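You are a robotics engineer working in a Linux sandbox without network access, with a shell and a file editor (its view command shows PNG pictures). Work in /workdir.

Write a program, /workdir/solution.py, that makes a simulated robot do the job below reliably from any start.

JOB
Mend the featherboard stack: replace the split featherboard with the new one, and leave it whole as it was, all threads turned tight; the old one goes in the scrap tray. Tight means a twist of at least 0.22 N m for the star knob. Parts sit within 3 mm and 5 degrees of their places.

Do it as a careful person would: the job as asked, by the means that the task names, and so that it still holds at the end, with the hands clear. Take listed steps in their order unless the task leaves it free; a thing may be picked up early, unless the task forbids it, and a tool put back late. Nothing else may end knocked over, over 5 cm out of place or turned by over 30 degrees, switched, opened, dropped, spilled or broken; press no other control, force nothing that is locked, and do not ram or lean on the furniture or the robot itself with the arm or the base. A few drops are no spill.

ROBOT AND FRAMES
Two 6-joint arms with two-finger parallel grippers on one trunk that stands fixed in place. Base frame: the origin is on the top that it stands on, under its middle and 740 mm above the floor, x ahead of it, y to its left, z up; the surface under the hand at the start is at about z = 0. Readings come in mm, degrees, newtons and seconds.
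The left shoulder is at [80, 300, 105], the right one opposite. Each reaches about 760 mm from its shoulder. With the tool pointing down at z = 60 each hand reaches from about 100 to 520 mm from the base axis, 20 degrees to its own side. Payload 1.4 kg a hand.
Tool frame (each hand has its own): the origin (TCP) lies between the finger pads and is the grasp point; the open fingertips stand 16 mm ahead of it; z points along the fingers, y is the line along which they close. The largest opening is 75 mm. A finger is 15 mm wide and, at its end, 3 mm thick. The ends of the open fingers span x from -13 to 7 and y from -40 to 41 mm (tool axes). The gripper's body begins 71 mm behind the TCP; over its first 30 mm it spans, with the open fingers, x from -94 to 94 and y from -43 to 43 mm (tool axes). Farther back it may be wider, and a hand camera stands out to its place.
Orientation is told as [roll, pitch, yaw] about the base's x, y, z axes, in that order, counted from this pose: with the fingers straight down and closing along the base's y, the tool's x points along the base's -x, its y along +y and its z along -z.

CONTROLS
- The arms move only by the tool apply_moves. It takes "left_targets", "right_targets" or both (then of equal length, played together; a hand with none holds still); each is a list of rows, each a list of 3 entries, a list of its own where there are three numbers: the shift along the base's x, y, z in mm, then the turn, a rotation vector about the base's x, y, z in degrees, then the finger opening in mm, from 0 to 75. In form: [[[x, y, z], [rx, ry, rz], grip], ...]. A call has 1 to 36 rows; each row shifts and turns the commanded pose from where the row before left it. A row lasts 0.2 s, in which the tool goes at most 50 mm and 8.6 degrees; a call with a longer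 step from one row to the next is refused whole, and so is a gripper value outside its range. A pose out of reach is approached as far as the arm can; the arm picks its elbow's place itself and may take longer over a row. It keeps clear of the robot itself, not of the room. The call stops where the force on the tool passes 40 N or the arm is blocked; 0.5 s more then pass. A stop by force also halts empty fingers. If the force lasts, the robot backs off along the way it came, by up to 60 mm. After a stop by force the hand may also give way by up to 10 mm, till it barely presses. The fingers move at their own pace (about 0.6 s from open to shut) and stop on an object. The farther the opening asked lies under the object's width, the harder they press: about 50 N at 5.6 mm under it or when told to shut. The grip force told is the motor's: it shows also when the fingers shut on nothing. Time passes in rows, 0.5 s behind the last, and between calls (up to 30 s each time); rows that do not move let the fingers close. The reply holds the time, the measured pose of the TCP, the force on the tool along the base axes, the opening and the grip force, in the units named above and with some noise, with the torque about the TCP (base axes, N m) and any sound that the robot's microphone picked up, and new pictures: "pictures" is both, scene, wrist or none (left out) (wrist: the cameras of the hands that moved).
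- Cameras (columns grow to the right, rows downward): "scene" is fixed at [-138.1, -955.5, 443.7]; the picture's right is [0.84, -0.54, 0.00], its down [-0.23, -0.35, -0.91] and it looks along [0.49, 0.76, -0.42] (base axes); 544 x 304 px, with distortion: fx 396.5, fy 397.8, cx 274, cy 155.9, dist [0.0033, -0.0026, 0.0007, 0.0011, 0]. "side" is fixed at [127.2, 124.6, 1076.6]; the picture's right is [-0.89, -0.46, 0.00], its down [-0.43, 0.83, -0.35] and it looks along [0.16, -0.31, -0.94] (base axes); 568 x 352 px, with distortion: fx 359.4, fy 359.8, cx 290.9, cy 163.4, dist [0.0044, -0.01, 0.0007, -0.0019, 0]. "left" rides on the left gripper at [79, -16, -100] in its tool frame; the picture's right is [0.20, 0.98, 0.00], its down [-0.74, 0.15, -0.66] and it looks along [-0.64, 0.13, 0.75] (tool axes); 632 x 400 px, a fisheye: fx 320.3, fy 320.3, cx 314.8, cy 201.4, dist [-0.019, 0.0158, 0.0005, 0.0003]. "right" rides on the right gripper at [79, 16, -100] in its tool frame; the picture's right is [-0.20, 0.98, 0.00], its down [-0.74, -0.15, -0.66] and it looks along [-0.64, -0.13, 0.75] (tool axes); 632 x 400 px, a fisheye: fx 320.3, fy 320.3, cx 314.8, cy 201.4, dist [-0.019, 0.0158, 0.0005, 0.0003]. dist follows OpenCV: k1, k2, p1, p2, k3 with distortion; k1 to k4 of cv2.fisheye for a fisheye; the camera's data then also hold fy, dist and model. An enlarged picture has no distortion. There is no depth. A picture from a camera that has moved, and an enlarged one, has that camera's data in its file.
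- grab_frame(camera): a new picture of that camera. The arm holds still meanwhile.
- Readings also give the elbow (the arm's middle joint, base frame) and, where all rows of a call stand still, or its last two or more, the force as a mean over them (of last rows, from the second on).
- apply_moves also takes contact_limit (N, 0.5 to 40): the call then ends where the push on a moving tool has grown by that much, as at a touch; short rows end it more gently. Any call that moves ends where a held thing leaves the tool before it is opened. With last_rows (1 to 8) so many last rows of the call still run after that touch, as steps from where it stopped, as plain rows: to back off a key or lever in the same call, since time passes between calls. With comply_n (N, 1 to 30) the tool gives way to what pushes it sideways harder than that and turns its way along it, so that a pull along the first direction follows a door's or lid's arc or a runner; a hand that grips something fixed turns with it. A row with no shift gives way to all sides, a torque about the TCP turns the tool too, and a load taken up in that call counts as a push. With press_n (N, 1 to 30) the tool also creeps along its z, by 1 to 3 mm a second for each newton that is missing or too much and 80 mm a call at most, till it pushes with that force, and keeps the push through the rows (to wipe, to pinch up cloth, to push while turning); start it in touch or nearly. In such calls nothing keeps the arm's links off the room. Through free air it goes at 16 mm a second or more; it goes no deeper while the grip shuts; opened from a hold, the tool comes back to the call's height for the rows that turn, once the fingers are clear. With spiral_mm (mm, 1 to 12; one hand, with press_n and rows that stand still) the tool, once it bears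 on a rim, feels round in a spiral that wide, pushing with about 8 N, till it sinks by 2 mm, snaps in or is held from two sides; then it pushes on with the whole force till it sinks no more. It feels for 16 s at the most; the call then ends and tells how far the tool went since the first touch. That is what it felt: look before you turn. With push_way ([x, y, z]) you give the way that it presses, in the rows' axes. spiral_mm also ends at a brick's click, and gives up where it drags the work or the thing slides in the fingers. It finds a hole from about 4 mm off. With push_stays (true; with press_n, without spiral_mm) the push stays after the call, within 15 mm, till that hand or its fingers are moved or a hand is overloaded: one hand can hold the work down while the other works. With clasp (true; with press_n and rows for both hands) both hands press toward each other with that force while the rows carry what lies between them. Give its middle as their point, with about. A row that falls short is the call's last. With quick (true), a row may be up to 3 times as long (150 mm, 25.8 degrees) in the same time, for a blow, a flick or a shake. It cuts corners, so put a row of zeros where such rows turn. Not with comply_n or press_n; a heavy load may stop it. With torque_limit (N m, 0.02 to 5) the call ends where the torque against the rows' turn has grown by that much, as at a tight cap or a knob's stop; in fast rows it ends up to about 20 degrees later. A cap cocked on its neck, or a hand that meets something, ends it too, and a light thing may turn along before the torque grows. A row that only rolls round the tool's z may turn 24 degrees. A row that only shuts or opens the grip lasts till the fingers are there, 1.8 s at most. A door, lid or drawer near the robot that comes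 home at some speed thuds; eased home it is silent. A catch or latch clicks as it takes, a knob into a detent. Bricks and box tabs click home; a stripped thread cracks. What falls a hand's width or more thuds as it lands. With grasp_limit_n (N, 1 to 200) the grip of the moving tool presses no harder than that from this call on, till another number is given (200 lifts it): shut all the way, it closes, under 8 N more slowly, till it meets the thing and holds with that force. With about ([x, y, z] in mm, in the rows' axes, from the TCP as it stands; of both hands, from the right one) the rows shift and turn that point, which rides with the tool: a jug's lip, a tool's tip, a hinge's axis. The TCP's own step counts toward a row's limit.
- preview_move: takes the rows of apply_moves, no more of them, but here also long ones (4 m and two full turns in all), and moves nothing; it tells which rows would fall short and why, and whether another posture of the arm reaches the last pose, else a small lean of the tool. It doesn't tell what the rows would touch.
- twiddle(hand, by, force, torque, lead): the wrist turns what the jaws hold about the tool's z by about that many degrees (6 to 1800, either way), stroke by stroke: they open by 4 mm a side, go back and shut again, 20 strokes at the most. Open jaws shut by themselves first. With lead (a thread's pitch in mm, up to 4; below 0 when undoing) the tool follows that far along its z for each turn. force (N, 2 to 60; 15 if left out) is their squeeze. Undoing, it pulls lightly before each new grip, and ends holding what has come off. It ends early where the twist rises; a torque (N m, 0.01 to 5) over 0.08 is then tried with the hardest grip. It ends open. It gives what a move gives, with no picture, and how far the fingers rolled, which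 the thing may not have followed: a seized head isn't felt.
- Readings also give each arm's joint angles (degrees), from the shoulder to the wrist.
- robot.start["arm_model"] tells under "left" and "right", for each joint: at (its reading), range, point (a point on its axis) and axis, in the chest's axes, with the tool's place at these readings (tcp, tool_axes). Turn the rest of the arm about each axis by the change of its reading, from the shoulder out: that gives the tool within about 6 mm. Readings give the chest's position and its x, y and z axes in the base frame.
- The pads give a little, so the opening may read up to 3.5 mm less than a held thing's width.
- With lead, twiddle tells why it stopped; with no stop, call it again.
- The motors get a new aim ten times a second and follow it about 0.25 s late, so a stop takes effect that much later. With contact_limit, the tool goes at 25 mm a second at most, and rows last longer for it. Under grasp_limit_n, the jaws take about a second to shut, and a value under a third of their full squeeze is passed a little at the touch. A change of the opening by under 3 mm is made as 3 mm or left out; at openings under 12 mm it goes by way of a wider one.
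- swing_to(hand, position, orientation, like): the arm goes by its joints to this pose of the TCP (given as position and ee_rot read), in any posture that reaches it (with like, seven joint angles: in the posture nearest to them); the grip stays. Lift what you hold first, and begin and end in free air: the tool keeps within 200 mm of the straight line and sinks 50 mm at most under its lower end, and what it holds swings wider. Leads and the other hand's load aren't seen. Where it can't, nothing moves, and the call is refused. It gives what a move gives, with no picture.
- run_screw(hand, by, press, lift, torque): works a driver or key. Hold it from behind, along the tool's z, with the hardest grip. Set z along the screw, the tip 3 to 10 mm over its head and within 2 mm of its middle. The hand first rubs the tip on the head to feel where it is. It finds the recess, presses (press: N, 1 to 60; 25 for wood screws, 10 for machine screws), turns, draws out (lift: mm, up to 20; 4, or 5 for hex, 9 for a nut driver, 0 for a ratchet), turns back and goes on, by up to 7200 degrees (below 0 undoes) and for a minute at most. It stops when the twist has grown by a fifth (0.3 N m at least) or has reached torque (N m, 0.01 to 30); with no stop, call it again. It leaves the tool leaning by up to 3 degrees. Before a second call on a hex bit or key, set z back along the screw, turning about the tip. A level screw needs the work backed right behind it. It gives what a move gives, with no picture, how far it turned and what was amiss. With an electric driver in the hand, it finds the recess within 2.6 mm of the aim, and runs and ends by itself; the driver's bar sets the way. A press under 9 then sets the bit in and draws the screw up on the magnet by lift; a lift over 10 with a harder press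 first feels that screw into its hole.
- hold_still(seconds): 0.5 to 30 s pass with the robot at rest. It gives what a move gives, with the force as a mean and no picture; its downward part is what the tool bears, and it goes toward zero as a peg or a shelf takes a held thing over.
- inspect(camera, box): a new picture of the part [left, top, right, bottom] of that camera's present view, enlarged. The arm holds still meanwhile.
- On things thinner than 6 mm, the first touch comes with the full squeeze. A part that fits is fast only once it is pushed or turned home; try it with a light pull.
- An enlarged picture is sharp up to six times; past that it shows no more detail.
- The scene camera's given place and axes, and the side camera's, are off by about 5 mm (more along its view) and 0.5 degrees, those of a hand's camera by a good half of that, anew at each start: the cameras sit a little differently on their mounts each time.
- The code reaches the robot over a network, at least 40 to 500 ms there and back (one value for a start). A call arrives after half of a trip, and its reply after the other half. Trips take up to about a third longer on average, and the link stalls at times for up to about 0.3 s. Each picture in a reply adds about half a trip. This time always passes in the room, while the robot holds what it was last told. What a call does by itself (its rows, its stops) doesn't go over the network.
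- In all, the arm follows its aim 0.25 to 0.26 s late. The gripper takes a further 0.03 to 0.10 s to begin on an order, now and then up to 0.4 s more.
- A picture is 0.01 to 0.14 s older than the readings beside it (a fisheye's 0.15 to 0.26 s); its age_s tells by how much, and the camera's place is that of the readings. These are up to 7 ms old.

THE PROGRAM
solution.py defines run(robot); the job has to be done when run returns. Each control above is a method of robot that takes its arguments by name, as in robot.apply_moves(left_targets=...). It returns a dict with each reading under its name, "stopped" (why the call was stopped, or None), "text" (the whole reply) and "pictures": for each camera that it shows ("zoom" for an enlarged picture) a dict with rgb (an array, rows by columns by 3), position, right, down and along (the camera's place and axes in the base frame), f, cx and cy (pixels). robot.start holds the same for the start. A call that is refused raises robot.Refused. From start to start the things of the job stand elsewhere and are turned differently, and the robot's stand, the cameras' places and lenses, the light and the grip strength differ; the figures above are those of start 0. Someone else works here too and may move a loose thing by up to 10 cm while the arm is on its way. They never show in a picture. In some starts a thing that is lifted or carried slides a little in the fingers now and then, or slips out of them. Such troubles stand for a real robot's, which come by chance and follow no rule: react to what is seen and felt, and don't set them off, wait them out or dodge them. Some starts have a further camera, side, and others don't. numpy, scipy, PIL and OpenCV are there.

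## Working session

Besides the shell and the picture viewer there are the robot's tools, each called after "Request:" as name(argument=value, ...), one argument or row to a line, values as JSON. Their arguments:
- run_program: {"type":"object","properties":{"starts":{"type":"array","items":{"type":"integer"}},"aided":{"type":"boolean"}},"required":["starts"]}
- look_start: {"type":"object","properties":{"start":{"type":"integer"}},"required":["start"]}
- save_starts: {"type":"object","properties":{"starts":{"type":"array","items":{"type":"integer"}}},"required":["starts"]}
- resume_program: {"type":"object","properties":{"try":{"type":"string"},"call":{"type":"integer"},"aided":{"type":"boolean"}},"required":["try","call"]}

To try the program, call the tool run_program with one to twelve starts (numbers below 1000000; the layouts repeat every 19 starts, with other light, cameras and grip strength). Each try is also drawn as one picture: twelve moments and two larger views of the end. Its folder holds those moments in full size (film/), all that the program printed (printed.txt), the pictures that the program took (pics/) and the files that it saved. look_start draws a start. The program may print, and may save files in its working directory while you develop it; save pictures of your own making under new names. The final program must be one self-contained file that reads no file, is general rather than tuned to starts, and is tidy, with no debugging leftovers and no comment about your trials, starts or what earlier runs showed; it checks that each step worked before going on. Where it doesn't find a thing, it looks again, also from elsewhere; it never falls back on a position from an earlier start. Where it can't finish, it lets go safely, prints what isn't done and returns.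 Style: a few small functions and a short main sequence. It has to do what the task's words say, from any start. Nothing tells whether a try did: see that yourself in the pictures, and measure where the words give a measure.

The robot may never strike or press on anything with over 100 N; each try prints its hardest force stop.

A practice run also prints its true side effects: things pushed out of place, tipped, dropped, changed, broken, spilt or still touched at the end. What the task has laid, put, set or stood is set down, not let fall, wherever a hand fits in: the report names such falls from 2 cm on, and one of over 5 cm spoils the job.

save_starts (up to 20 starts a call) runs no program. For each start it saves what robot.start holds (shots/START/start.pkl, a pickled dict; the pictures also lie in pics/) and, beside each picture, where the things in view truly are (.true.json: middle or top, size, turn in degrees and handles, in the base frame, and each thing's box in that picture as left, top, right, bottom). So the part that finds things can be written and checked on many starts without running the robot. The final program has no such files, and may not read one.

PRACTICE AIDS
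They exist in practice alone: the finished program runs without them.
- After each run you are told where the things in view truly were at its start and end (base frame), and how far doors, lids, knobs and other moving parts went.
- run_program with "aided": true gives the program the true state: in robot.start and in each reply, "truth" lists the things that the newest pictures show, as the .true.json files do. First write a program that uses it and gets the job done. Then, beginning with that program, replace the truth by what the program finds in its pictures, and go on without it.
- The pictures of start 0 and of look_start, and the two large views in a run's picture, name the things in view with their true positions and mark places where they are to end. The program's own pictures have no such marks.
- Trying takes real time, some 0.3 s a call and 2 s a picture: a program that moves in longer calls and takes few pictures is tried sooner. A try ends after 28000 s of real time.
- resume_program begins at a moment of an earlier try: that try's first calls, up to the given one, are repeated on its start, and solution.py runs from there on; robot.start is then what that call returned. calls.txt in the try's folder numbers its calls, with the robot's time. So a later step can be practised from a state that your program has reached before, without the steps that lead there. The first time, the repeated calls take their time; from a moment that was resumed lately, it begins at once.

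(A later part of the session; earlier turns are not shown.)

```bash
cd /workdir; cat src/a_core.py
```

```text
"""Mend the featherboard stack: swap the split featherboard for the new one.

All planning is in the station's frame: the origin is on the table midway between the two studs,
x points to the fence, y along it, z up.  The arms' readings are off by degrees, so each hand
camera matches the edges of a model of the station and its parts, and a Kalman filter turns
these matches into joint offsets.
"""
from collections import namedtuple
from contextlib import suppress
from functools import lru_cache
from itertools import product

import cv2
import numpy as np
from scipy.linalg import block_diag
from scipy.ndimage import maximum_filter, maximum_filter1d
from scipy.spatial import ConvexHull
from scipy.spatial.transform import Rotation


class Trouble(Exception):
    """A step that could not be finished."""


# ---------------------------------------------------------------- poses (mm, degrees)

DOWN = np.diag([-1.0, 1.0, -1.0])
inv = np.linalg.inv
norm = np.linalg.norm
RANDOM = np.random.default_rng(0)


def unit(v):
    return v / (norm(v, axis=-1, keepdims=True) + 1e-12)


def turn(vector):
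    return cv2.Rodrigues(np.radians(np.asarray(vector, float)))[0]


def pose(position=(0, 0, 0), yaw=0.0, axes=None):
    T = np.eye(4)
    T[:3, :3] = turn([0, 0, yaw]) if axes is None else axes
    T[:3, 3] = position
    return T


def hand_pose(position, yaw=0.0, pitch=0.0, roll=0.0):
    return pose(position, axes=turn([0, 0, yaw]) @ turn([0, pitch, 0]) @ turn([roll, 0, 0]) @ DOWN)


def hand_angles(T):
    """Yaw, pitch and roll of a hand."""
    return Rotation.from_matrix(T[:3, :3] @ DOWN).as_euler('xyz', degrees=True)[::-1]


def carry(T, points):
    return np.asarray(points, float) @ T[:3, :3].T + T[:3, 3]


def nudge(step, about=(0, 0, 0)):
    """The motion that shifts by step[:3] and turns by step[3:] about a point."""
    R = turn(step[3:])
    return pose(about - R @ about + step[:3], axes=R)


def gap(A, B):
    """Shift and turn that lead from pose B to pose A."""
    return np.r_[A[:3, 3] - B[:3, 3], Rotation.from_matrix(A[:3, :3] @ B[:3, :3].T).as_rotvec(degrees=True)]


def raised(T, by):
    return pose((0, 0, by)) @ T


def at_height(T, z):
    return raised(T, z - T[2, 3])


def backed(T, by):
    return T @ pose((0, 0, -by))


def apart(A, B):
    return norm((A - B)[:2, 3])


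def yaw_of(T):
    return np.degrees(np.arctan2(T[1, 0], T[0, 0]))


def tilt_of(T):
    return np.degrees(np.arccos(np.clip(T[2, 2], -1, 1)))


def wrap(angle):
    return (angle + 180) % 360 - 180


def circle(radius, count):
    angles = np.arange(count) * 2 * np.pi / count
    return radius * np.c_[np.cos(angles), np.sin(angles), 0 * angles]


# ---------------------------------------------------------------- shapes

COLOURS = dict(table=(185, 180, 170), insert=(62, 62, 68), red=(160, 42, 40), black=(28, 28, 30),
               blue=(35, 65, 105), wood=(200, 165, 125), old=(75, 52, 32), metal=(140, 140, 142),
               yellow=(190, 140, 20), fence=(130, 92, 55), finger=(45, 45, 45), hole=(30, 20, 16))
DARK = ('black', 'finger', 'red', 'old', 'blue', 'insert')


class Solid:
    """A convex body: its face planes, and points with directions along its edges."""

    def __init__(self, corners, colour, step=3.0):
        self.corners = corners = np.asarray(corners, float)
        self.colour, self.centre = colour, corners.mean(0)
        self.radius = norm(corners - self.centre, axis=1).max()
        hull = ConvexHull(corners)
        self.planes = np.unique(hull.equations.round(5) + 0.0, axis=0)
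        points, ways = [], []
        for i, face in enumerate(hull.simplices):
            for k, j in enumerate(hull.neighbors[i]):
                a, b = corners[np.delete(face, k)]
                if j > i and hull.equations[i, :3] @ hull.equations[j, :3] < 0.9999 and norm(b - a) > 0.5:
                    n = max(1, round(norm(b - a) / step))
                    points += [a + (b - a) * (t + 0.5) / n for t in range(n)]
                    ways += [unit(b - a)] * n
        self.points, self.ways = np.array(points), np.array(ways)


def skin(corners, count):
    """Points spread evenly over the convex hull of the corners, and its normals there."""
    hull = ConvexHull(corners)
    triangles = corners[hull.simplices]
    area = norm(np.cross(triangles[:, 1] - triangles[:, 0], triangles[:, 2] - triangles[:, 0]), axis=1).cumsum()
    k = np.searchsorted(area, (np.arange(count) + 0.5) / count * area[-1])
    return np.einsum('ni,nij->nj', RANDOM.dirichlet((1, 1, 1), count), triangles[k]), hull.equations[k, :3]


def prism(outline, z0, z1, colour, step=3.0):
    return Solid([(x, y, z) for x, y in outline for z in (z0, z1)], colour, step)


def block(x0, x1, y0, y1, z0, z1, colour, step=3.0):
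    return prism([(x0, y0), (x1, y0), (x1, y1), (x0, y1)], z0, z1, colour, step)


def disc(x, y, radius, z0, z1, colour, sides=16):
    return prism(circle(radius / np.cos(np.pi / sides), sides)[:, :2] + (x, y), z0, z1, colour)


STUDS = (-40, 40)
STUD_TOP = 75.0
SHOULDER = 55.0  # the height at which the studs' threads meet their thicker shanks
HOLE = 4.75
FENCE = 95.6
TRAY_FLOOR = 4.0
TIP = 18.5  # how far ahead of the tool's origin the fingers touch


def holes(top):
    return [disc(0, y, HOLE, top - 1, top + 0.05, 'hole') for y in STUDS]


def board_shape(colour):
    comb = [(12, -65), (38, -46.8), (38, 65.3), (12, 46)]
    return [block(-20, 12, -65, 65, 0, 14, colour), prism(comb, 0, 14, colour)] + holes(14)


def strip_shape(width, length, height, colour):
    return [block(-width / 2, width / 2, -length / 2, length / 2, 0, height, colour)] + holes(height)


def knob_shape():
    quarter = [(19.9, 2.3), (18.4, 4.4), (13, 7.5)]
    lobes = [(sx * k * x, sy * k * y, z) for x, y in quarter for sx in (-1, 1) for sy in (-1, 1)
             for k, z in ((0.8, 13.1), (1, 14.6), (1, 25), (0.92, 27))]
    return [Solid(carry(pose(yaw=a), lobes), 'black') for a in (30, 90, 150)] + [disc(0, 0, 9.2, 0, 16, 'black', 12)]


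def station_shape():
    fence = [block(FENCE, 115, 26.3 * s, 330 * s, 0, 61, 'fence', 6) for s in (-1, 1)]
    studs = [disc(0, y, 3.85, 5, STUD_TOP - 0.5, 'metal', 12) for y in STUDS]
    return [block(28.9, 95.7, -110.1, 110.1, -1, 0.1, 'insert'), disc(71, 0, 21, -1, 0.2, 'red', 32),
            disc(71, 0, 10.9, -1, 0.3, 'black', 20), block(-20.2, 20, -87.5, 87.5, 0, 6, 'metal')] + fence + studs


def tray_shape():
    def ring(inset, z):
        x, y = 62.5 - inset, 100 - inset
        half = [(x, 11 - y), (x, y - 11), (x - 11, y), (11 - x, y)]
        return [(s * a, s * b, z) for s in (1, -1) for a, b in half]

    rings = np.array([ring(0, 31.2), ring(3, 31.2), ring(5, 0), ring(8, 0)])
    walls = [Solid(np.r_[rings[:, k], rings[:, k - 1]], 'yellow', 5) for k in range(8)]
    return walls + [Solid(ring(6, 0) + ring(6, TRAY_FLOOR), 'yellow', 500)]


def finger_shape(opening, margin=0.0):
    """Both fingers in the tool's frame, from their cross-sections: z, far x, inner y, outer y."""
    cuts = [(16 + 2 * margin, -5, -0.35, 2.65), (-9.8, -27.2, 0.25, 7.1), (-52.9, -67.2, 3.4, 25.2)]
    if margin:
        cuts.append((-66, -67.2, 3.4, 25.2))
    rings = [[(x, y + opening / 2, z) for x in (far - margin, 6.7 + margin) for y in (inner - margin, outer + margin)]
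             for z, far, inner, outer in cuts]
    return [Solid(np.array(a + b) * (1, side, 1), 'finger', 1.5) for side in (-1, 1) for a, b in zip(rings, rings[1:])]


RAIL = block(-80, 12, -95, 95, -100, -59, 'finger', 10)


@lru_cache
def hand_points(opening):
    """Points all over the hand, in the tool's frame."""
    solids = finger_shape(opening) + [RAIL, block(-94, 100, -45, 45, -130, -73, 'finger', 10)]
    return np.vstack([points for s in solids for points in (s.corners, s.points, skin(s.corners, 200)[0])]) + (0, 0, TIP - 16)


FIXED = np.zeros(6)
SEATED = np.array([0.7, 0.7, 0, 0, 0, 0.7])
THREADED = np.array([0.2, 0.2, 2, 0, 0, 12])
LYING = np.array([4, 4, 0, 0, 0, 4])
HELD = np.array([1, 0.7, 0, 0, 0, 0.5])
ABOUT_LEVEL = np.array([4, 4, 2, 1, 1, 4])
ASKEW = np.array([4, 4, 4, 5, 5, 5])


class Thing:
    """A shape at a pose: in the station's frame, or in the tool's while an arm holds it.

    slack tells how far it may be from that pose, as shifts and turns in that frame's axes.
    rests are the poses in which it can lie on a table; twins are the turns after which it looks the same."""

    def __init__(self, name, solids, T=None, slack=FIXED, holder=None, ups=((0, 0, 1),), twins=((0, 0, 0),)):
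        self.name, self.solids, self.T, self.slack, self.holder = name, solids, T, slack, holder
        self.colour = solids[0].colour
        self.corners = np.vstack([s.corners for s in solids])
        self.points = np.vstack([s.points for s in solids])
        self.low, self.high = self.corners.min(0), self.corners.max(0)
        self.middle, self.size = (self.low + self.high) / 2, norm(self.high - self.low)
        self.rests = [self.resting(unit(np.array(up, float))) for up in ups]
        self.twins = [nudge(np.r_[0, 0, 0, twin], self.middle) for twin in twins]
        self.match, self.edges, self.missed = 0.0, 0, False

    def resting(self, up):
        axis = unit(np.cross(up, (0, 0, 1))) if up[:2].any() else np.array([1, 0, 0])
        return pose((0, 0, -(self.corners @ up).min()), axes=turn(axis * np.degrees(np.arccos(up[2]))))

    def place(self):
        return self.holder.pose() @ self.T if self.holder else self.T

    def centre(self):
        return carry(self.place(), self.middle)

    def bottom(self):
        return carry(self.place(), self.corners)[:, 2].min()

    def lay(self, T, slack):
        self.T, self.slack, self.holder, self.missed = T, slack, None, False

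    def seen(self, least=0.58):
        return self.edges >= 15 and self.match > least


# ---------------------------------------------------------------- matching shapes to pictures

class View:
    """A picture with its lens."""

    def __init__(self, picture):
        self.image = picture['rgb'].astype(np.float32)
        self.f, self.centre = picture['f'], np.array([picture['cx'], picture['cy']])
        self.fisheye = picture['dist'] if picture.get('model') == 'fisheye' else None

    def project(self, P):
        if self.fisheye is None:
            return P[:, :2] / np.maximum(P[:, 2:], 1e-3) * self.f + self.centre
        r = np.hypot(P[:, 0], P[:, 1]) + 1e-9
        angle = np.arctan2(r, P[:, 2])
        bent = angle * np.polyval([*self.fisheye[::-1], 1], angle ** 2)
        return P[:, :2] * (bent / r)[:, None] * self.f + self.centre

    def rays(self, pixels):
        """The directions that these pixels of a fisheye picture look in."""
        off = (pixels - self.centre) / self.f
        angle = norm(off, axis=1) + 1e-9
        return np.c_[off * (np.sin(angle) / angle)[:, None], np.cos(angle)]

    def shows(self, P):
        size = np.array(self.image.shape[1::-1])
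        pixel = self.project(P)
        return (P[:, 2] > 15) & (pixel > 4).all(1) & (pixel < size - 5).all(1) & (norm(pixel - size / 2, axis=1) < 0.56 * size[0])

    def sample(self, pixels):
        pixels = pixels.astype(np.float32)
        return cv2.remap(self.image, pixels[..., 0], pixels[..., 1], cv2.INTER_LINEAR, borderMode=cv2.BORDER_REPLICATE)


def cast(scene, rays):
    """For rays from the camera: the distance to the first solid hit, its index (or -1) and the face's normal."""
    depth, hit, normal = np.full(len(rays), np.inf), np.full(len(rays), -1), np.zeros((len(rays), 3))
    for i, (solid, T) in enumerate(scene):
        centre, normals = carry(T, solid.centre), solid.planes[:, :3] @ T[:3, :3].T
        near = np.flatnonzero((rays @ centre) ** 2 > centre @ centre - solid.radius ** 2)
        slope = rays[near] @ normals.T + 1e-12
        reach = (normals @ T[:3, 3] - solid.planes[:, 3]) / slope
        entries = np.where(slope < 0, reach, -np.inf)
        entry = entries.max(1)
        first = (entry < np.where(slope > 0, reach, np.inf).min(1)) & (entry > 0) & (entry < depth[near])
        depth[near[first]], hit[near[first]], normal[near[first]] = entry[first], i, normals[entries[first].argmax(1)]
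    return depth, hit, normal


class Edges:
    """The edge points of things that a camera should see, with the contrast expected across each."""

    def __init__(self, view, camera, things, screens=()):
        bodies = [(thing, inv(camera) @ thing.place()) for thing in [*things, *screens]]
        scene = [(solid, T) for thing, T in bodies for solid in thing.solids]
        owners = np.array([k for k, thing in enumerate(things) for _ in thing.solids])
        drawn = scene[:len(owners)]
        P = np.vstack([carry(T, solid.points) for solid, T in drawn])
        way = np.vstack([solid.ways @ T[:3, :3].T for solid, T in drawn])
        own = np.concatenate([np.full(len(solid.points), i) for i, (solid, _) in enumerate(drawn)])
        keep = view.shows(P) & (np.abs((unit(P) * way).sum(1)) < 0.95)
        P, way, own = P[keep], way[keep], own[keep]

        aside = unit(np.cross(P, way))
        rays = np.r_[unit(P) - aside * 1.6 / view.f, unit(P) + aside * 1.6 / view.f]
        depth, hit, normal = (a.reshape(2, len(P), *a.shape[1:]) for a in cast(scene, rays))
        beyond = depth - norm(P, axis=1)
        names = np.array([solid.colour for solid, _ in scene] + ['table'])[hit]
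        crease = names[0] == names[1]
        keep = (((hit == own) & (np.abs(beyond) < 4)).any(0) & ~((hit != own) & (beyond < -2.5)).any(0)
                & ~(crease & ((normal[0] * normal[1]).sum(1) > 0.75)))
        shade = np.where(hit < 0, 1, 0.68 + 0.32 * np.clip(normal @ camera[2, :3], 0, 1))
        colour = np.array([COLOURS[s.colour] for s, _ in scene] + [COLOURS['table']])[hit] * shade[..., None]
        shiny = (names == 'metal').any(0) & ~np.isin(names, DARK).any(0)

        self.view, self.P, self.owner, self.crease = view, P[keep], owners[own[keep]], crease[keep]
        contrast = (colour[1] - colour[0]) / (colour.sum(0) + 30)
        self.contrast = np.where((names == 'hole').any(0)[:, None], contrast.mean(1, keepdims=True), contrast)[keep]
        self.unsigned = (crease | shiny)[keep]
        self.shading = 0.75 * ((self.contrast.std(1) > 0.05) & ~self.unsigned)[:, None]  # hue outweighs shadows
        self.contrast -= self.shading * self.contrast.mean(1, keepdims=True)
        self.pixel = view.project(self.P)
        self.along = unit(view.project(self.P + 0.1 * way[keep]) - self.pixel)
        self.across = self.along[:, ::-1] * (-1, 1)
        self.across *= np.sign(self.shift(aside[keep]))[:, None]

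    def shift(self, motion):
        """Pixels across the edge by which each point moves for a small motion of it."""
        return ((self.view.project(self.P + 0.05 * motion) - self.pixel) * self.across).sum(1) * 20

    def slopes(self, frame, about):
        """Pixels per mm of shift and per degree of turn, along the axes of a frame (camera's coordinates)."""
        axes = frame[:3, :3].T
        arm = self.P - about
        return np.array([self.shift(a) for a in axes] + [self.shift(np.radians(np.cross(a, arm))) for a in axes]).T

    def profiles(self, reach):
        """How well the picture shows the expected edge at each offset, and the bare size of the step there."""
        pixels = self.pixel[:, None] + np.arange(-reach - 2, reach + 3)[:, None] * self.across[:, None]
        line = sum(self.view.sample(pixels + k * self.along[:, None]) for k in range(-2, 3)) / 5
        before, after = (line[:, :-4] + line[:, 1:-3]) / 2, (line[:, 3:-1] + line[:, 4:]) / 2
        contrast = (after - before) / (after + before + 30)
        contrast -= self.shading[:, None] * contrast.mean(2, keepdims=True)
        agree = np.clip(((unit(contrast) * unit(self.contrast)[:, None]).sum(2) - 0.2) / 0.6, 0, 1)
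        size = norm(contrast, axis=2) * np.where(self.unsigned[:, None], 1, agree)
        usual = np.where(self.unsigned, 0.08, 0.04 + 0.25 * norm(self.contrast, axis=1))[:, None]
        return size ** 2 / (size ** 2 + usual ** 2), norm(after - before, axis=2)

    def offsets(self, reach):
        """The offset of the likeliest edge in the picture from each point, and its quality."""
        quality, step = self.profiles(reach + 1)
        offset = np.arange(-reach, reach + 1)
        quality = quality[:, 1:-1] * (step[:, 1:-1] >= step[:, :-2]) * (step[:, 1:-1] > step[:, 2:])
        i, j = np.arange(len(step)), (quality * np.exp(-(offset / reach) ** 2)).argmax(1)
        a, b, c = step[i, j], step[i, j + 1], step[i, j + 2]
        return offset[j] + np.clip(0.5 * (a - c) / (a - 2 * b + c - 1e-6), -0.5, 0.5), quality[i, j]


def swarm(quality, start, slopes):
    """The step, in standard deviations, that lays the most points on edges; start and slopes are in pixels."""
    reach = quality.shape[1] // 2
    quality = quality - quality.mean(1, keepdims=True)
    rows, best = np.arange(len(quality)), np.zeros((1, slopes.shape[1]))
    for blur, spread in ((7, 1.2), (5, 0.4), (3, 0.15), (1, 0.06)):
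        wide = maximum_filter1d(quality, blur, axis=1)
        wide[:, [0, -1]] = 0
        steps = best[RANDOM.integers(len(best), size=1500)] + RANDOM.normal(size=(1500, best.shape[1])) * spread
        steps = np.r_[best, steps]
        columns = np.clip(np.rint(start + steps @ slopes.T).astype(int) + reach, 0, 2 * reach)
        best = steps[np.argsort((steps ** 2).sum(1) - wide[rows, columns].sum(1))[:25]]
    return best[0]


def fit(arm, view, things, screens):
    """Correct the arm's offsets and the poses of the things so that their edges lie on the picture's."""
    spread = block_diag(np.linalg.cholesky(arm.doubt), *[np.diag(t.slack) for t in things])
    first = len(arm.error)
    columns = [slice(first + 6 * k, first + 6 * k + 6) for k in range(len(things))]
    total = np.zeros(len(spread))

    def linearise():
        camera = arm.camera()
        edges = Edges(view, camera, things, screens)
        slopes = np.zeros((len(edges.P), len(total)))
        standing = np.array([t.holder is None for t in things])[edges.owner]
        slopes[standing, :first] = -(edges.slopes(inv(camera), np.zeros(3)) @ arm.motions(camera[:3, 3]))[standing]
        for k, thing in enumerate(things):
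            mine = edges.owner == k
            if thing.slack.any() and mine.any():
                frame = inv(arm.mount if thing.holder else camera)
                slopes[mine, columns[k]] = edges.slopes(frame, carry(inv(camera), thing.centre()))[mine]
        return edges, slopes @ spread

    def advance(step):
        total[:] += step
        step = spread @ step
        arm.error += step[:first]
        for thing, part in zip(things, columns):
            thing.T = nudge(step[part], carry(thing.T, thing.middle)) @ thing.T

    edges, slopes = linearise()
    if len(edges.P) < 10:
        for thing in things:
            thing.match, thing.edges = 0.0, 0
        return
    quality = edges.profiles(45)[0] * np.where(edges.crease, 0.3, 1)[:, None]
    firm = np.array([t.holder is None and t.slack.max() <= 1 for t in things])[edges.owner]
    step = np.zeros(len(total))
    for mine, part in [(firm, slice(0, first))] + [(edges.owner == k, part) for k, part in enumerate(columns)]:
        if mine.sum() > 15 and slopes[mine, part].any():
            step[part] = swarm(quality[mine], slopes[mine] @ step, slopes[mine, part])
    advance(step)

    for reach in (7, 4, 3):
        edges, slopes = linearise()
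        if len(edges.P) == 0:
            break
        offset, quality = edges.offsets(reach)
        step = np.zeros(len(total))
        for _ in range(6):
            miss = offset - slopes @ step
            weight = 0.4 * quality * np.where(edges.crease, 0.3, 1) / (1 + (4 * miss / reach) ** 2) ** 2
            information = slopes.T @ (slopes * weight[:, None]) + np.eye(len(total))
            step = np.linalg.solve(information, slopes.T @ (weight * offset) - total)
        advance(step)
        arm.doubt = (spread @ inv(information) @ spread.T)[:first, :first]
        good = (quality > 0.35) & (np.abs(miss) < 1.6)
        for k, thing in enumerate(things):
            mine = (edges.owner == k) & ~edges.crease
            thing.edges, thing.match = mine.sum(), good[mine].sum() / max(mine.sum(), 1)


# ---------------------------------------------------------------- the arms

JOINTS = [0, 1, 3, 4, 5, 6]
WRIST = 3
CLOSE_UP = [160, 0, 470, 310]
OPEN = 75.0


class Arm:
    """One arm with its hand camera, moved in the station's frame with its learnt errors taken out."""

    def __init__(self, robot, side):
        self.robot, self.side, self.grip, self.awake = robot, side, OPEN, False
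        model = robot.start['arm_model'][side]
        self.chest = pose(robot.start['chest position'], axes=np.array(robot.start['chest axes']).T)
        self.axes, self.pivots = unit(np.array(model['axis'])[JOINTS]), np.array(model['point'])[JOINTS]
        self.zero, self.limits = np.array(model['at'])[JOINTS], np.array(model['range'])[JOINTS]
        self.tool = pose(model['tcp'], axes=Rotation.from_matrix(np.array(model['tool_axes']).T).as_matrix())
        self.base = np.eye(4)
        self.error = np.zeros(9)  # six joint offsets, then a shift of the whole arm
        self.doubt = np.diag([4, 0.7, 0.7, 3, 3, 3, 25, 25, 2]) ** 2.0
        self.take(robot.start)
        self.aim = self.last_look = self.joints  # aim: where the joints would come to rest in free air
        lens = robot.start['pictures'][side]
        self.lens = View(lens)
        axes = Rotation.from_matrix(np.array([lens['right'], lens['down'], lens['along']]).T).as_matrix()
        self.mount = inv(self.pose()) @ pose(lens['position'], axes=axes)

    def take(self, reply):
        roll, pitch, yaw = reply[self.side + '_ee_rot']
        read = hand_pose(reply[self.side + '_position'], yaw, pitch, roll)
        joints = np.array(reply[self.side + '_joint angles'])[JOINTS]
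        self.joints = self.solve(self.pose(joints) @ inv(self.as_read(joints)) @ read, joints)
        self.width, self.twist = reply[self.side + '_width'], reply[self.side + '_torque'][2]
        self.force = norm(reply[self.side + '_contact_force'])
        self.reply = reply

    def chain(self, joints, T):
        """The tool's pose for these joint angles with the chest at T, and the joints' axes and pivots."""
        axes, pivots = [], []
        for axis, pivot, angle in zip(self.axes, self.pivots, joints - self.zero):
            axes.append(T[:3, :3] @ axis)
            pivots.append(carry(T, pivot))
            T = T @ nudge(np.r_[0, 0, 0, axis * angle], pivot)
        return T @ self.tool, np.array(axes), np.array(pivots)

    def true_chain(self, joints):
        return self.chain(joints + self.error[:6], pose(self.error[6:]) @ self.base @ self.chest)

    def as_read(self, joints):
        return self.chain(joints, self.chest)[0]

    def pose(self, joints=None):
        return self.true_chain(self.joints if joints is None else joints)[0]

    def camera(self):
        return self.pose() @ self.mount

    def foot(self):
        return self.true_chain(self.joints)[2][0, :2]

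    def bearing(self, target):
        out = target[:2, 3] - self.foot()
        return np.degrees(np.arctan2(out[1], out[0]))

    def motions(self, point, joints=None):
        """How a point on the hand shifts and turns with each of the arm's errors."""
        _, axes, pivots = self.true_chain(self.joints if joints is None else joints)
        return np.c_[np.c_[np.radians(np.cross(axes, point - pivots)), axes].T, np.eye(6, 3)]

    def solve(self, target, joints):
        """The joint readings, near the given ones, at which the tool is truly at the target."""
        for _ in range(30):
            now = self.pose(joints)
            miss = gap(target, now)
            if np.abs(miss).max() < 0.02:
                break
            step = np.linalg.lstsq(self.motions(now[:3, 3], joints)[:, :6], miss, rcond=1e-4)[0]
            joints = joints + step * min(1, 25 / np.abs(step).max())
        return joints

    def room(self, target):
        """About the degrees that the joints have to spare at the target; below zero it is out of reach."""
        bearing, sign = self.bearing(target), self.axes[0, 2]
        wrist = wrap(bearing - hand_angles(target)[0])
        joints = self.solve(target, np.array([sign * (bearing - yaw_of(self.base)), 15, 95, 70, 90, sign * wrist]))
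        if np.abs(gap(target, self.pose(joints))).max() > 0.1:
            return -90.0
        tool, _, pivots = self.chain(joints, self.chest)
        off_foot = norm(backed(tool, 80)[:2, 3] - pivots[0, :2]) - np.interp(abs(wrist), (25, 45, 70, 110), (166, 134, 134, 164))
        return min((joints - self.limits[:, 0]).min(), (self.limits[:, 1] - joints).min(), off_foot / 2)

    def spelt(self, T):
        """Position and angles of a hand pose, with the yaw on the side to which the wrist can turn."""
        yaw, pitch, roll = hand_angles(T)
        return np.r_[T[:3, 3], self.bearing(T) + wrap(yaw - self.bearing(T)), pitch, roll]

    def within_reach(self, target):
        """Joints for the target; where the wrist cannot bend that far, the fingers lean outward instead."""
        joints = self.solve(target, self.aim)
        for _ in range(8):
            over = joints[WRIST] - self.limits[WRIST, 1] + 1.5
            if over > 0.5:
                target = nudge(np.r_[0, 0, 0, -over * self.true_chain(joints)[1][WRIST]], target[:3, 3]) @ target
                joints = self.solve(target, joints)
        return joints

    def rows(self, targets, speed=25, spin=8):
        """Rows that lead the aim straight through the targets at so many mm and degrees a row."""
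        a, rows, longest = self.spelt(self.pose(self.aim)), [], 8.5 if spin <= 8 else 25
        for b in map(self.spelt, targets):
            count = int(max(norm((b - a)[:3]) / speed, np.abs((b - a)[3:]).sum() / spin)) + 1
            for c in np.linspace(a, b, count + 1)[1:]:
                before, self.aim = self.aim, self.within_reach(hand_pose(c[:3], *c[3:]))
                step = gap(self.as_read(self.aim), self.as_read(before))
                parts = int(max(norm(step[:3]) / 49, norm(step[3:]) / longest)) + 1
                rows += [[list(step[:3] / parts), list(step[3:] / parts), self.grip]] * parts
            a = b
        return rows

    def rest(self, grip=None):
        """A row that stands still, till the fingers are at a new opening if one is given."""
        self.grip = self.grip if grip is None else float(min(grip, OPEN))
        return [[[0, 0, 0], [0, 0, 0], self.grip]]

    def play(self, rows, **options):
        """Run rows; tell whether they ran to their end."""
        for k in range(0, len(rows), 36):
            try:
                self.take(self.robot.apply_moves(**{self.side + '_targets': rows[k:k + 36]}, **options))
            except self.robot.Refused as refusal:
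                self.reply = dict(self.reply, stopped=str(refusal))
            if 'out of reach' in self.reply['text']:
                self.reply = dict(self.reply, stopped='out of reach', text='')
            if self.reply['stopped']:
                self.aim = self.joints
                return False
        return True

    def learn_aim(self):
        """In free air, draw the aim toward the readings: only half way where friction may explain the gap."""
        lag = gap(self.pose(), self.pose(self.aim))
        self.aim = self.aim + (self.joints - self.aim) * (1 if max(norm(lag[:3]) / 3.5, norm(lag[3:]) / 2) > 1 else 0.5)

    def push(self, *targets, speed=6):
        """Move where something may be in the way; the soft arm then stays behind its aim."""
        if not self.play(self.rows(targets, speed) + self.rest()):
            raise Trouble(f'the {self.side} arm stopped short: {self.reply["stopped"]}')

    def go(self, *targets, speed=25):
        """Move through free air."""
        self.push(*targets, speed=speed)
        if self.force > 8 and norm(gap(self.pose(), targets[-1])[:3]) > 3:
            raise Trouble(f'something is in the way of the {self.side} arm')
        self.learn_aim()

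    def settle(self, target, within=0.7, tries=6):
        """Go to the target and work off what friction and sag leave over."""
        for _ in range(tries):
            miss = gap(target, self.pose())
            if norm(miss[:3]) < within and norm(miss[3:]) < within:
                break
            self.go(target, speed=12)

    def picture(self, box=CLOSE_UP):
        """An enlarged part of the hand camera's view, or without a box all of it."""
        drift = np.minimum(0.06 + 0.02 * np.abs(self.joints - self.last_look), 0.3)
        self.doubt = self.doubt + np.diag(np.r_[drift, 0.2, 0.2, 0.2] ** 2)
        self.last_look = self.joints
        if box is None:
            return View(self.robot.grab_frame(camera=self.side)['pictures'][self.side])
        return View(self.robot.inspect(camera=self.side, box=box)['pictures']['zoom'])

    def hand(self):
        return Thing('hand', finger_shape(self.width, 1.5) + [RAIL], np.eye(4), holder=self)

    def find_mount(self):
        """Learn where the camera sits on the hand from the outline of the fingers."""
        view = self.picture([180, 90, 450, 360])
        rail = Thing('rail', [block(-80, 30, -95, 95, -100, -50, 'finger', 100)], np.eye(4), holder=self)
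        for slack in (3, 3, 1):
            fingers = Thing('fingers', finger_shape(self.width), np.eye(4), np.repeat([slack, 0.1], 3), self)
            fit(self, view, [fingers], [rail])
            self.mount = inv(fingers.T) @ self.mount
        return fingers.seen()
```

```bash
cd /workdir; cat src/b_find.py
```

```text
# ---------------------------------------------------------------- the things of the job

Grasp = namedtuple('Grasp', 'T width opening cost')
UPRIGHT = np.array([0, 0, 1.0])
FEET = 118  # how far ahead the robot's feet and its mast take up the table


class Part(Thing):
    """A thing that is handled: its seat on the stack, and the ways in which the jaws can take it.

    The jaws close along one of its axes in closings.  The usual grasp comes from straight above and ends with
    the fingertips so far over its underside.  It is stood upright by way of its first few rests, the stages."""

    def __init__(self, name, solids, seat, tips, closings, stages, heart=None, slack=SEATED, **looks):
        super().__init__(name, solids, pose(seat), slack, **looks)
        self.seat = self.home = pose(seat)
        self.stages, self.heart = self.rests[:stages], self.middle if heart is None else np.array(heart)
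        self.closings = [side * np.array(closing, float) for closing in closings for side in (1, -1)]
        self.usual = [grasp for closing in self.closings if closing[2] == 0
                      for grasp in self.grasps(closing, -UPRIGHT, self.heart * (1, 1, 0) + tips * UPRIGHT, 0)]
        self.width = self.usual[0].width

    def grasps(self, closing, approach, tips, cost):
        T = pose(tips - TIP * approach, axes=np.c_[np.cross(closing, approach), closing, approach])
        width = round(np.ptp(self.corners @ closing))
        return [Grasp(T, width, min(width + 18, OPEN), cost), Grasp(T, width, width + 9, cost + 8)]

    def all_grasps(self):
        """Grasps from all round each closing axis, at several depths and places along the part."""
        for closing in self.closings:
            first, depths = (-UPRIGHT, (8, 5, 2, -1)) if closing[2] == 0 else (np.array([1, 0, 0]), (0, -10, -18))
            for approach in [turn(angle * closing) @ first for angle in range(0, 360, 15)]:
                for along, depth in product((0, -18, 18, -35, 35) if self.high[1] > 50 else (0,), depths):
                    tips = self.heart + (0, along, 0) + depth * approach
                    pads = tips - 3 * approach
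                    if ((self.low < pads) & (pads < self.high)).all() and ((tips - self.corners) @ approach).max() < 68:
                        yield from self.grasps(closing, approach, tips, abs(along) / 3 + 3 * min(max(5 - depth, 0), 8))


def board(name, colour, height):
    return Part(name, board_shape(colour), (0, 0, height), 2.3, [(1, 0, 0), (0, 0, 1)], 3,
                ups=[(0, 0, 1), (0, -1, 0), (0, 0, -1), (0, 1, 0), (1, 0, 0), (-1, 0, 0)])


def strip(name, size, colour, height, tips):
    return Part(name, strip_shape(*size, colour), (0, 0, height), tips, [(1, 0, 0)], 1,
                ups=[(0, 0, 1), (1, 0, 0), (0, 1, 0)], twins=[(0, 0, 0), *180 * np.eye(3)])


class Knob(Part):
    """A star knob, with its seat on the stud at y."""

    def __init__(self, y):
        super().__init__('star knob', knob_shape(), (0, y, 60), 6.5, circle(1, 12)[:6], 3, (0, 0, 20), THREADED,
                         ups=[turn((0, tilt, 0)) @ UPRIGHT for tilt in (0, 105, 180, 57, 90)],
                         twins=[(0, 0, yaw) for yaw in range(0, 360, 60)])


class Bench:
    """Both arms and all that is known to stand on the table."""

    def __init__(self, robot):
        self.worker, self.helper = Arm(robot, 'right'), Arm(robot, 'left')
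        self.station = Thing('station', station_shape(), np.eye(4))
        self.tray = Thing('scrap tray', tray_shape())
        self.split = board('split featherboard', 'old', 6)
        self.new = board('new featherboard', 'wood', 6)
        self.spacer = strip('spacer', (36, 116, 18), 'blue', 20, 3)
        self.red = board('red featherboard', 'red', 38)
        self.bar = strip('clamp bar', (24, 112, 8), 'metal', 52, 1.5)
        self.knobs = [Knob(y) for y in STUDS]
        self.new.T = None
        self.parts = [self.split, self.new, self.spacer, self.red, self.bar, *self.knobs]
        self.things = [self.station, self.tray, *self.parts]

    def arms(self):
        return [arm for arm in (self.helper, self.worker) if arm.awake]

    def standing(self, but=None):
        return [thing for thing in self.things if thing.T is not None and thing.holder is None and thing is not but]

    def held(self, arm):
        return [thing for thing in self.things if thing.holder is arm]

    def screens(self, arm, thing):
        """All that may hide the thing from the arm's camera."""
        return [other for other in self.standing() + self.held(arm) if other is not thing] + [arm.hand()]

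    def look(self, arm, box=CLOSE_UP):
        """Take a picture and correct the arm and the things that it shows."""
        view = arm.picture(box)
        things = self.standing() + self.held(arm)
        before = [thing.T for thing in things]
        fit(arm, view, things, [arm.hand()])
        for thing, T in zip(things, before):
            if not thing.seen():
                thing.T = T
            if thing.edges >= 30:
                thing.missed = thing.match < 0.42
        return view


# ---------------------------------------------------------------- ways and places

def bodies(things):
    return [carry(thing.T, solid.corners) for thing in things for solid in thing.solids]


class Relief:
    """The heights of convex bodies over the table, with their outlines widened by a margin."""

    CORNER, SIZE = np.array([-400, -700]), np.array([700, 1600])

    def __init__(self, bodies, margin=0):
        self.heights = np.zeros(self.SIZE[::-1], np.float32)
        for corners in sorted(bodies, key=lambda corners: corners[:, 2].max()):
            outline, top = cv2.convexHull(self.cells(corners)), float(corners[:, 2].max())
            if top > 1:
                cv2.fillConvexPoly(self.heights, outline, top)
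                cv2.polylines(self.heights, [outline], True, top, max(2 * margin, 1))

    def cells(self, points):
        return np.clip(np.rint(points[..., :2] - self.CORNER), 0, self.SIZE - 1).astype(np.int32)

    def above(self, points):
        """How high each point lies over what is under it."""
        cells = self.cells(points)
        return points[..., 2] - self.heights[cells[..., 1], cells[..., 0]]


def aloft(bench, arm, way):
    """For each of these hand poses, the least height at which the hand and its load pass over all other things."""
    ground = Relief(bodies(bench.standing()), 20)
    points = np.vstack([hand_points(round(max(arm.width, arm.grip)))] + [carry(t.T, t.points) for t in bench.held(arm)])
    return [T[2, 3] + 11 - min(ground.above(carry(T, points)).min(), carry(T, points)[:, 2].min() - 32) for T in way]


def travel(bench, arm, target):
    """Bring the hand to the target, on a way as low as the things in between allow."""
    a, b = arm.spelt(arm.pose(arm.aim)), arm.spelt(target)
    count = int(max(norm((b - a)[:2]) / 24, np.abs(b - a)[3:].sum() / 7.5)) + 1
    way = [hand_pose(c[:3], *c[3:]) for c in np.linspace(a, b, count + 1)]
    heights = np.maximum(maximum_filter1d(aloft(bench, arm, way), 3), min(a[2], b[2]))
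    arm.go(*[at_height(T, z) for T, z in zip(way, heights)], target)


def reach(arm, H):
    """The arm's room for a hand at H and on the way there."""
    return min(arm.room(T) for T in (H, backed(H, 42), raised(H, 45)))


def lean(H):
    """The angle between the fingers and straight down."""
    return 180 - tilt_of(H)


def suits(rest, G, opening, least=1.0):
    """Tell whether a hand that holds a part at G keeps off the table when the part is at this rest."""
    return lean(rest @ G) < 62 and carry(rest @ G, hand_points(opening))[:, 2].min() > least


def best_grasp(bench, arm, part, grasps):
    """Of these grasps the one that is most upright, easiest on the joints and clearest of other things; or None."""
    grounds = [Relief(bodies(bench.standing(part)), margin) for margin in (1, 3, 5, 8)]
    best, least = None, np.inf
    for cost, grasp in sorted(((g.cost + lean(part.T @ g.T) / 2, g) for g in grasps), key=lambda entry: entry[0]):
        H = part.T @ grasp.T
        if cost < least and lean(H) < 62:
            hand = np.vstack([carry(backed(H, by), hand_points(grasp.opening)) for by in (0, 20, 42)])
            tight = sum(ground.above(hand).min() < 0.5 for ground in grounds)
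            room = reach(arm, H) if tight < len(grounds) and cost + 12 * tight < least else 0
            cost += 12 * tight + max(15 - room, 0)
            if room > 2 and cost < least:
                best, least = grasp, cost
    return best


def lane(part, T):
    """The stretch of table over which the part is carried between the stack and a pose."""
    return np.vstack([carry(pose(P[:3, 3] * (1, 1, 0), yaw_of(P)), part.corners) for P in (part.seat, T)])


def free_place(bench, arm, part, G, stage, near, lanes=()):
    """The nearest pose at which the arm can put down the part, held at G, for the working arm to go on with it."""
    rest, others = part.stages[stage], bodies(bench.standing(part))
    ground = Relief(others + [block(-25, FENCE, -90, 90, 0, 9, 'table').corners], 26)
    ways, close = Relief(lanes, 8), Relief(others, 6)
    onward = part.usual if stage == 0 else sorted(
        (g for g in part.all_grasps() if suits(part.stages[stage - 1], g.T, g.opening) and lean(rest @ g.T) < 62),
        key=lambda g: g.cost + lean(rest @ g.T) / 2)[:8]
    spots = np.array(list(product(range(-200, 61, 10), range(-400, 401, 10), [0])))
    spots = spots[(ground.above(spots) > -1) & (ways.above(spots) > -1) & (carry(inv(arm.base), spots)[:, 0] > 185)
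                  & (norm(spots[:, :2] - arm.foot(), axis=1) < 400) & (norm(spots[:, :2] - bench.worker.foot(), axis=1) < 400)]
    yaws = np.arange(0, 360, 30)
    turns = np.abs(wrap(yaws + hand_angles(rest @ G)[0] - hand_angles(part.place() @ G)[0]))
    for k in np.argsort(norm(spots[:, :2] - near[:2, 3], axis=1)[:, None] + turns / 2, axis=None):
        T = pose(spots[k // len(yaws)], yaws[k % len(yaws)]) @ rest
        points = carry(T, part.points)
        if (min(ground.above(points).min(), ways.above(points).min()) > -1
                and close.above(carry(T @ G, hand_points(min(part.width + 18, OPEN)))).min() > -4
                and reach(arm, T @ G) > 6 and any(reach(bench.worker, T @ g.T) > 6 for g in onward)):
            return T
    return None


def plan_parking(bench, parts):
    """Give each of these parts of the stack a place on the table, such that none will be carried over another."""
    lanes, places = [lane(bench.split, bench.tray.T), lane(bench.new, bench.new.T)], [part.T for part in parts]
    for part in parts:
        grasp = max(part.usual, key=lambda g: bench.worker.room(part.seat @ g.T))
        home = free_place(bench, bench.worker, part, grasp.T, 0, part.seat, lanes)
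        if home is not None:
            part.T = part.home = home
            lanes.append(lane(part, home))
    for part, T in zip(parts, places):
        part.T = T


def vantage(arm, bearing, radius, height=135):
    """A hand pose from which to look down; the bearing counts from straight ahead toward the other arm."""
    yaw = yaw_of(arm.base) + (bearing if arm.side == 'right' else -bearing)
    return hand_pose(carry(pose((*arm.foot(), height), yaw), (radius, 0, 0)), yaw)


def vantages(arm):
    return [vantage(arm, bearing, radius) for bearing in (10, -15, 35, -40, 55) for radius in (270, 170, 350)]


def viewpoints(bench, arm, points, height):
    """Two hand poses at about a height, turned well apart, from which the camera sees the most of these points."""
    def worth(H):
        hand = Thing('hand', arm.hand().solids, H)
        shown = visible(arm.lens, H @ arm.mount, points, bench.standing() + [hand]).mean()
        return shown - abs(arm.spelt(H)[3] - arm.spelt(arm.pose())[3]) / 1000

    middle, height = pose(points.mean(0)), np.clip(height, 100, 145)
    bearing, radius = arm.bearing(middle), np.clip(norm(middle[:2, 3] - arm.foot()), 165, 600 - 2 * height)
    spots = carry(pose((*arm.foot(), height), bearing), np.r_[circle(0, 1), circle(30, 4)] + (radius, 0, 0))
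    poses = [hand_pose(spot, bearing + yaw) for spot in spots for yaw in range(-105, 106, 35)]
    poses = sorted((H for H in poses if arm.room(H) > 2), key=worth, reverse=True)
    return poses[:1] + [H for H in poses if abs(wrap(yaw_of(H) - yaw_of(poses[0]))) > 60][:1]


# ---------------------------------------------------------------- finding things

def visible(view, camera, points, screens):
    P = carry(inv(camera), points)
    free = view.shows(P)
    scene = [(solid, inv(camera) @ thing.place()) for thing in screens for solid in thing.solids]
    free[free] = cast(scene, unit(P[free]))[0] > norm(P[free], axis=1) - 3
    return free


def tint(colours):
    """Colours on a scale on which light and shade count for little."""
    logs = np.log(np.asarray(colours, np.float32) + 15)
    return logs - 0.7 * logs.mean(-1, keepdims=True)


def blurred(image, *widths):
    return sum(cv2.GaussianBlur(image, (0, 0), width) * width for width in widths)


class Clues:
    """What each pixel of a fisheye picture says for a thing: its colour, and edges that nothing known explains."""

    def __init__(self, view, arm, thing, screens, limit=FENCE + 20):
        self.view, self.camera, self.thing = view, arm.camera(), thing
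        self.points, self.normals = skin(thing.corners, 100)
        image = cv2.resize(view.image, None, fx=0.5, fy=0.5, interpolation=cv2.INTER_AREA)
        self.shape = image.shape[:2]
        rays = view.rays(np.indices(self.shape)[::-1].reshape(2, -1).T * 2 + 0.5)
        scene = [(solid, inv(self.camera) @ other.place()) for other in screens for solid in other.solids]
        self.depth, hit, _ = cast(scene, rays)
        self.rays = rays @ self.camera[:3, :3].T
        spots = carry(self.camera, rays * np.minimum(self.depth, self.camera[2, 3] / np.maximum(-self.rays[:, 2], 0.01))[:, None])
        hand = np.array([solid.colour == 'finger' for solid, _ in scene] + [False])[hit].reshape(self.shape)
        near = (view.shows(100 * rays) & (self.rays[:, 2] < -0.5) & ~maximum_filter(hand, 5).ravel()
                & (spots[:, 0] < limit) & (carry(inv(arm.base), spots)[:, 0] > FEET))
        bare = near & (hit < 0)

        colours = tint(image).reshape(-1, 3)
        plain = bare & (self.rays[:, 2] < -0.7) & (norm(colours - tint(COLOURS['table']), axis=1) < 0.5)
        if plain.any():
            colours += tint(COLOURS['table']) - np.median(colours[plain], axis=0)
        known = tint([COLOURS[solid.colour] for solid, _ in scene] + [COLOURS['table']])[hit]
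        step = tint(COLOURS[thing.colour]) - known
        size = norm(step, axis=1) + 1e-6
        share = ((colours - known) * step).sum(1) / size ** 2
        astray = norm(colours - known - share[:, None] * step, axis=1) / size
        sheen = 0.25 * (thing.colour == 'metal') * (hit >= 0)  # gloss makes any surface look a little like metal
        fill = np.clip(3 * (share - astray - sheen) - 1, -1, 1) * np.clip(size / 0.3, 0, 1) ** 2 * np.where(astray > 0.7, 0.4, 1)
        self.fill = blurred((fill * near).reshape(self.shape), 1).ravel()
        self.seeds = self.fill > 0.3
        self.grain = None
        if thing.colour == 'metal':  # bright metal has the table's colour
            self.grain = grain(image, (bare | self.seeds).reshape(self.shape)).ravel()
            self.seeds |= np.abs(self.grain) > 0.6

    def cells(self, pixels):
        return np.ravel_multi_index(np.rint(pixels / 2 - 0.25).astype(int).T[::-1], self.shape, mode='clip')

    def score(self, R, t):
        """For poses given as rotations and shifts: about the share of the thing's outline that the picture bears out."""
        R, t = R.transpose(0, 2, 1) @ self.camera[:3, :3], (t[:, None] - self.camera[:3, 3]) @ self.camera[:3, :3]
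        P = (self.points @ R + t).reshape(-1, 3)
        k = self.cells(self.view.project(P))
        area = np.abs(((self.normals @ R).reshape(-1, 3) * unit(P)).sum(1))
        score = 2 * (self.fill[k] * area * (norm(P, axis=1) < self.depth[k] + 6)).reshape(len(R), -1).mean(1)
        if self.grain is not None:
            solid = self.thing.solids[0]
            a, b = (self.view.project((points[::3] @ R + t).reshape(-1, 3)) for points in (solid.points, solid.points + solid.ways))
            score += (self.grain[self.cells(a)] * (unit(b - a) @ (1, -1j)) ** 2).real.reshape(len(R), -1).mean(1)
        return score

    def climb(self, score, rest=None, ground=None):
        """Poses that score well, the best first: at a given rest, or tumbled anyhow onto the ground."""
        def dropped(R, t):
            if ground:
                t[:, 2] -= ground.above(np.r_[self.points, self.thing.corners[::3]] @ R.transpose(0, 2, 1) + t[:, None]).min(1)
            return R, t

        if self.seeds.sum() < 20:
            return []
        count, kept, brood, axes = (8000, 80, 20, (1, 1, 1)) if ground else (3000, 40, 12, (0, 0, 1))
        R = Rotation.from_quat(RANDOM.normal(size=(count, 4)) * (*axes, 1)).as_matrix() @ (np.eye(3) if ground else rest[:3, :3])
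        offset = np.einsum('nij,nj->ni', R, RANDOM.choice(self.points, count))
        level = -(self.points @ R[:, 2].T).min(0) if ground else rest[2, 3]
        k = RANDOM.choice(np.flatnonzero(self.seeds), count)
        distance = np.minimum((level + offset[:, 2] - self.camera[2, 3]) / self.rays[k, 2], self.depth[k] if ground else np.inf)
        R, t = dropped(R, self.camera[:3, 3] + self.rays[k] * distance[:, None] - offset)
        best = np.argsort(-score(R, t))[:kept]
        for spread in np.geomspace(12, 1, 10):
            steps = RANDOM.normal(size=(kept * brood, 2, 3)) * [(1, 1, 0), axes] * spread
            steps[::brood] = 0
            R, t = R[best].repeat(brood, 0), t[best].repeat(brood, 0)
            turned = Rotation.from_rotvec(1.3 * steps[:, 1], degrees=True).as_matrix() @ R
            R, t = dropped(turned, t + steps[:, 0] + (R - turned) @ self.thing.middle)
            scores = score(R, t)
            best = scores.reshape(kept, brood).argmax(1) + np.arange(kept) * brood
        return [(scores[k], pose(t[k], axes=R[k])) for k in best[np.argsort(-scores[best])] if scores[k] > 0.12]


def grain(image, free):
    """The sharp edges in the free part of a picture, as complex numbers with twice the angle of their direction."""
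    light = np.log(image.mean(2) + 15)
    light -= cv2.GaussianBlur(light, (0, 0), 2)
    way = cv2.Scharr(light, -1, 0, 1) / 32 - 1j * cv2.Scharr(light, -1, 1, 0) / 32
    way = way ** 2 / (np.abs(way) ** 2 + max(5 * np.median(np.abs(way[free])), 0.012) ** 2)
    way *= cv2.erode(free.astype(np.uint8), np.ones((7, 7)))
    return (blurred(way.real, 1, 3) + 1j * blurred(way.imag, 1, 3)) / 2


def twin_near(thing, T, near):
    """Of the poses in which the thing looks as it does at T, the one that is most upright and least turned from near."""
    return max((T @ twin for twin in thing.twins), key=lambda T: 3 * T[2, 2] + (T[:3, :3] * near[:3, :3]).sum())


def distinct(thing, guesses, count):
    """The first few of these poses that differ from one another."""
    kept = []
    for score, T in guesses:
        if len(kept) < count and all(np.abs(gap(T @ twin, other)).max() > 20 for _, other in kept for twin in thing.twins):
            kept.append((score, T))
    return kept


def guesses(bench, arm, view, thing):
    """Poses at which the picture may show a loose thing, each with its slack; the likeliest first."""
    clues = Clues(view, arm, thing, bench.screens(arm, thing))
    found = [(*guess, ABOUT_LEVEL) for rest in thing.rests for guess in distinct(thing, clues.climb(clues.score, rest), 2)]
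    if thing in bench.parts:
        ground = Relief([corners for corners in bodies(bench.standing(thing)) if np.ptp(corners[:, 0]) > 10])
        found += [(*guess, ASKEW) for guess in distinct(thing, clues.climb(clues.score, ground=ground), 5)]
    found = sorted((guess for guess in found if guess[1][0, 3] < FENCE), key=lambda guess: -guess[0])
    return [(T, slack) for score, T, slack in found if score > 0.5 * found[0][0]]


def come_to_rest(bench, thing):
    """Lay a loose thing flat if it nearly lies so; else tell how much it speaks against its pose that it should fall."""
    others = bodies(bench.standing(thing))
    ground = Relief(others)
    rest, T = max(product(thing.rests, thing.T @ np.array(thing.twins)), key=lambda pair: pair[0][2, :3] @ pair[1][2, :3])
    lean = np.degrees(np.cross(T[:3, :3] @ rest[2, :3], UPRIGHT))
    T = nudge(np.r_[0, 0, 0, lean], thing.centre()) @ T
    flat = at_height(T, rest[2, 3])
    if norm(lean) < 7 and abs(T[2, 3] - rest[2, 3]) < 5.5 and (ground.above(carry(flat, thing.points)) < -1.5).mean() < 0.02:
        thing.lay(flat, LYING)
        return 0
    thing.slack, points = ASKEW, carry(thing.T, thing.points)
    beside = Relief(others, 3).above(points)
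    return 0.05 + 0.15 * (not -5 < thing.bottom() or ground.above(points).min() > 3) + 0.15 * (np.maximum(beside, beside - points[:, 2] + 4).min() > 3)


def identify(bench, arm, view, thing, tries):
    """Fit the thing to the picture from each of these poses and slacks; keep the best fit if it is a sure one."""
    screens, error, doubt = bench.screens(arm, thing), arm.error, arm.doubt
    best, most = (0.0, 0, thing.T, thing.slack, error, doubt), 0.52
    for thing.T, thing.slack in tries:
        arm.error = error.copy()
        for _ in range(2):
            arm.doubt = doubt
            fit(arm, view, [thing], screens)
        if thing.match > 0.6 and thing.edges > min(thing.size / 2, 60):
            whole = thing.holder or visible(view, arm.camera(), carry(thing.T, thing.corners), screens).mean() > 0.6
            merit = thing.match - (come_to_rest(bench, thing) if thing.slack[0] > 2 and not thing.holder else 0)
            if whole and merit > most:
                best, most = (thing.match, thing.edges, thing.T, thing.slack, arm.error, arm.doubt), merit
    thing.match, thing.edges, thing.T, thing.slack, arm.error, arm.doubt = best
    return thing.seen()


def search(bench, arm, thing, near):
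    """Look for a thing from one place after another, first round a pose, and look closely at what may be it."""
    thing.lay(None, LYING)
    around = at_height(near, 15)[:3, 3] + circle(60, 12)
    for place in viewpoints(bench, arm, around, 140) + sorted(vantages(arm), key=lambda place: apart(place, near)):
        travel(bench, arm, place)
        view = bench.look(arm, None)
        tries = guesses(bench, arm, view, thing)
        if identify(bench, arm, view, thing, tries):
            tries = [(thing.T, ASKEW)]
        for T, _ in tries[:1]:
            thing.T, corners = None, carry(T, thing.corners)
            for closer in viewpoints(bench, arm, corners, max(corners[:, 2].max() + 65, 0.7 * thing.size)):
                travel(bench, arm, closer)
                view = bench.look(arm, None)
                if identify(bench, arm, view, thing, [(T, ASKEW)] + guesses(bench, arm, view, thing)):
                    thing.T = twin_near(thing, thing.T, near)
                    return True
    return False


def find(bench, thing, near):
    """Find a thing that lies loose, with the other arm if the working arm does not see it."""
    if search(bench, bench.worker, thing, near):
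        return
    call_helper(bench)
    found = search(bench, bench.helper, thing, near)
    retire(bench, bench.helper)
    if not found:
        raise Trouble(f'the {thing.name} is nowhere to be seen')


def retire(bench, arm):
    travel(bench, arm, vantage(arm, -5, 200))


def wake(arm):
    """Raise the hand and learn how its camera sits, with the bare table behind the fingers."""
    arm.awake = True
    arm.go(at_height(arm.pose(), 132))
    for bearing in (0, 30, -30):
        arm.go(vantage(arm, bearing, 130, 128))
        if arm.find_mount():
            return
    raise Trouble(f'the {arm.side} camera does not show the fingers')


def call_helper(bench):
    retire(bench, bench.worker)
    if not bench.helper.awake:
        bench.helper.base = bench.worker.base
        wake(bench.helper)


def lock_on(bench, arm):
    """Tie the arm to the station's frame, if its camera shows the stack from where it is."""
    view, read, doubt = arm.picture(None), arm.camera(), arm.doubt
    marks = [Thing(t.name, t.solids, t.T) for t in (bench.station, bench.split, bench.spacer, bench.red, bench.bar)]

    def matches():
        arm.error = np.zeros(9)
        for _ in range(3):
            arm.doubt = doubt
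            fit(arm, view, marks, [arm.hand(), *bench.knobs])
        return sum(t.match * t.edges for t in marks) > 0.6 * max(sum(t.edges for t in marks), 400)

    def score(R, t):
        return sum(c.score(R, t + R @ (c.thing.seat - bench.red.seat)[:3, 3]) for c in clues)

    clues = [Clues(view, arm, part, [arm.hand()], np.inf) for part in (bench.red, bench.spacer, *bench.knobs)]
    for c in clues:
        c.fill = np.clip(c.fill, -0.15, 0.3 if c.thing in bench.knobs else 1)  # the parts hide one another
    for _, T in distinct(bench.red, clues[0].climb(score, bench.red.seat), 8):
        arm.base = bench.red.seat @ inv(T)
        if matches():
            base = arm.camera() @ inv(read)
            arm.base = pose((*base[:2, 3], 0), yaw_of(base))
            if matches():
                arm.doubt = 4 * arm.doubt
                return True
    arm.base, arm.error, arm.doubt = np.eye(4), np.zeros(9), doubt
    return False


def survey(bench):
    """Find the stack, learn the arm's errors on it, and find the tray and the new featherboard."""
    arm = bench.worker
    wake(arm)
    for place in vantages(arm):
        arm.go(place)
        if lock_on(bench, arm):
            break
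    else:
        raise Trouble('the stack is nowhere to be seen')
    for side in (-1, 1):
        travel(bench, arm, hand_pose((0, 45 * side, 125), 60 * side))
        bench.look(arm, None)
        bench.look(arm)
    find(bench, bench.tray, vantage(arm, -30, 350))
    find(bench, bench.new, vantage(arm, 45, 330))
```

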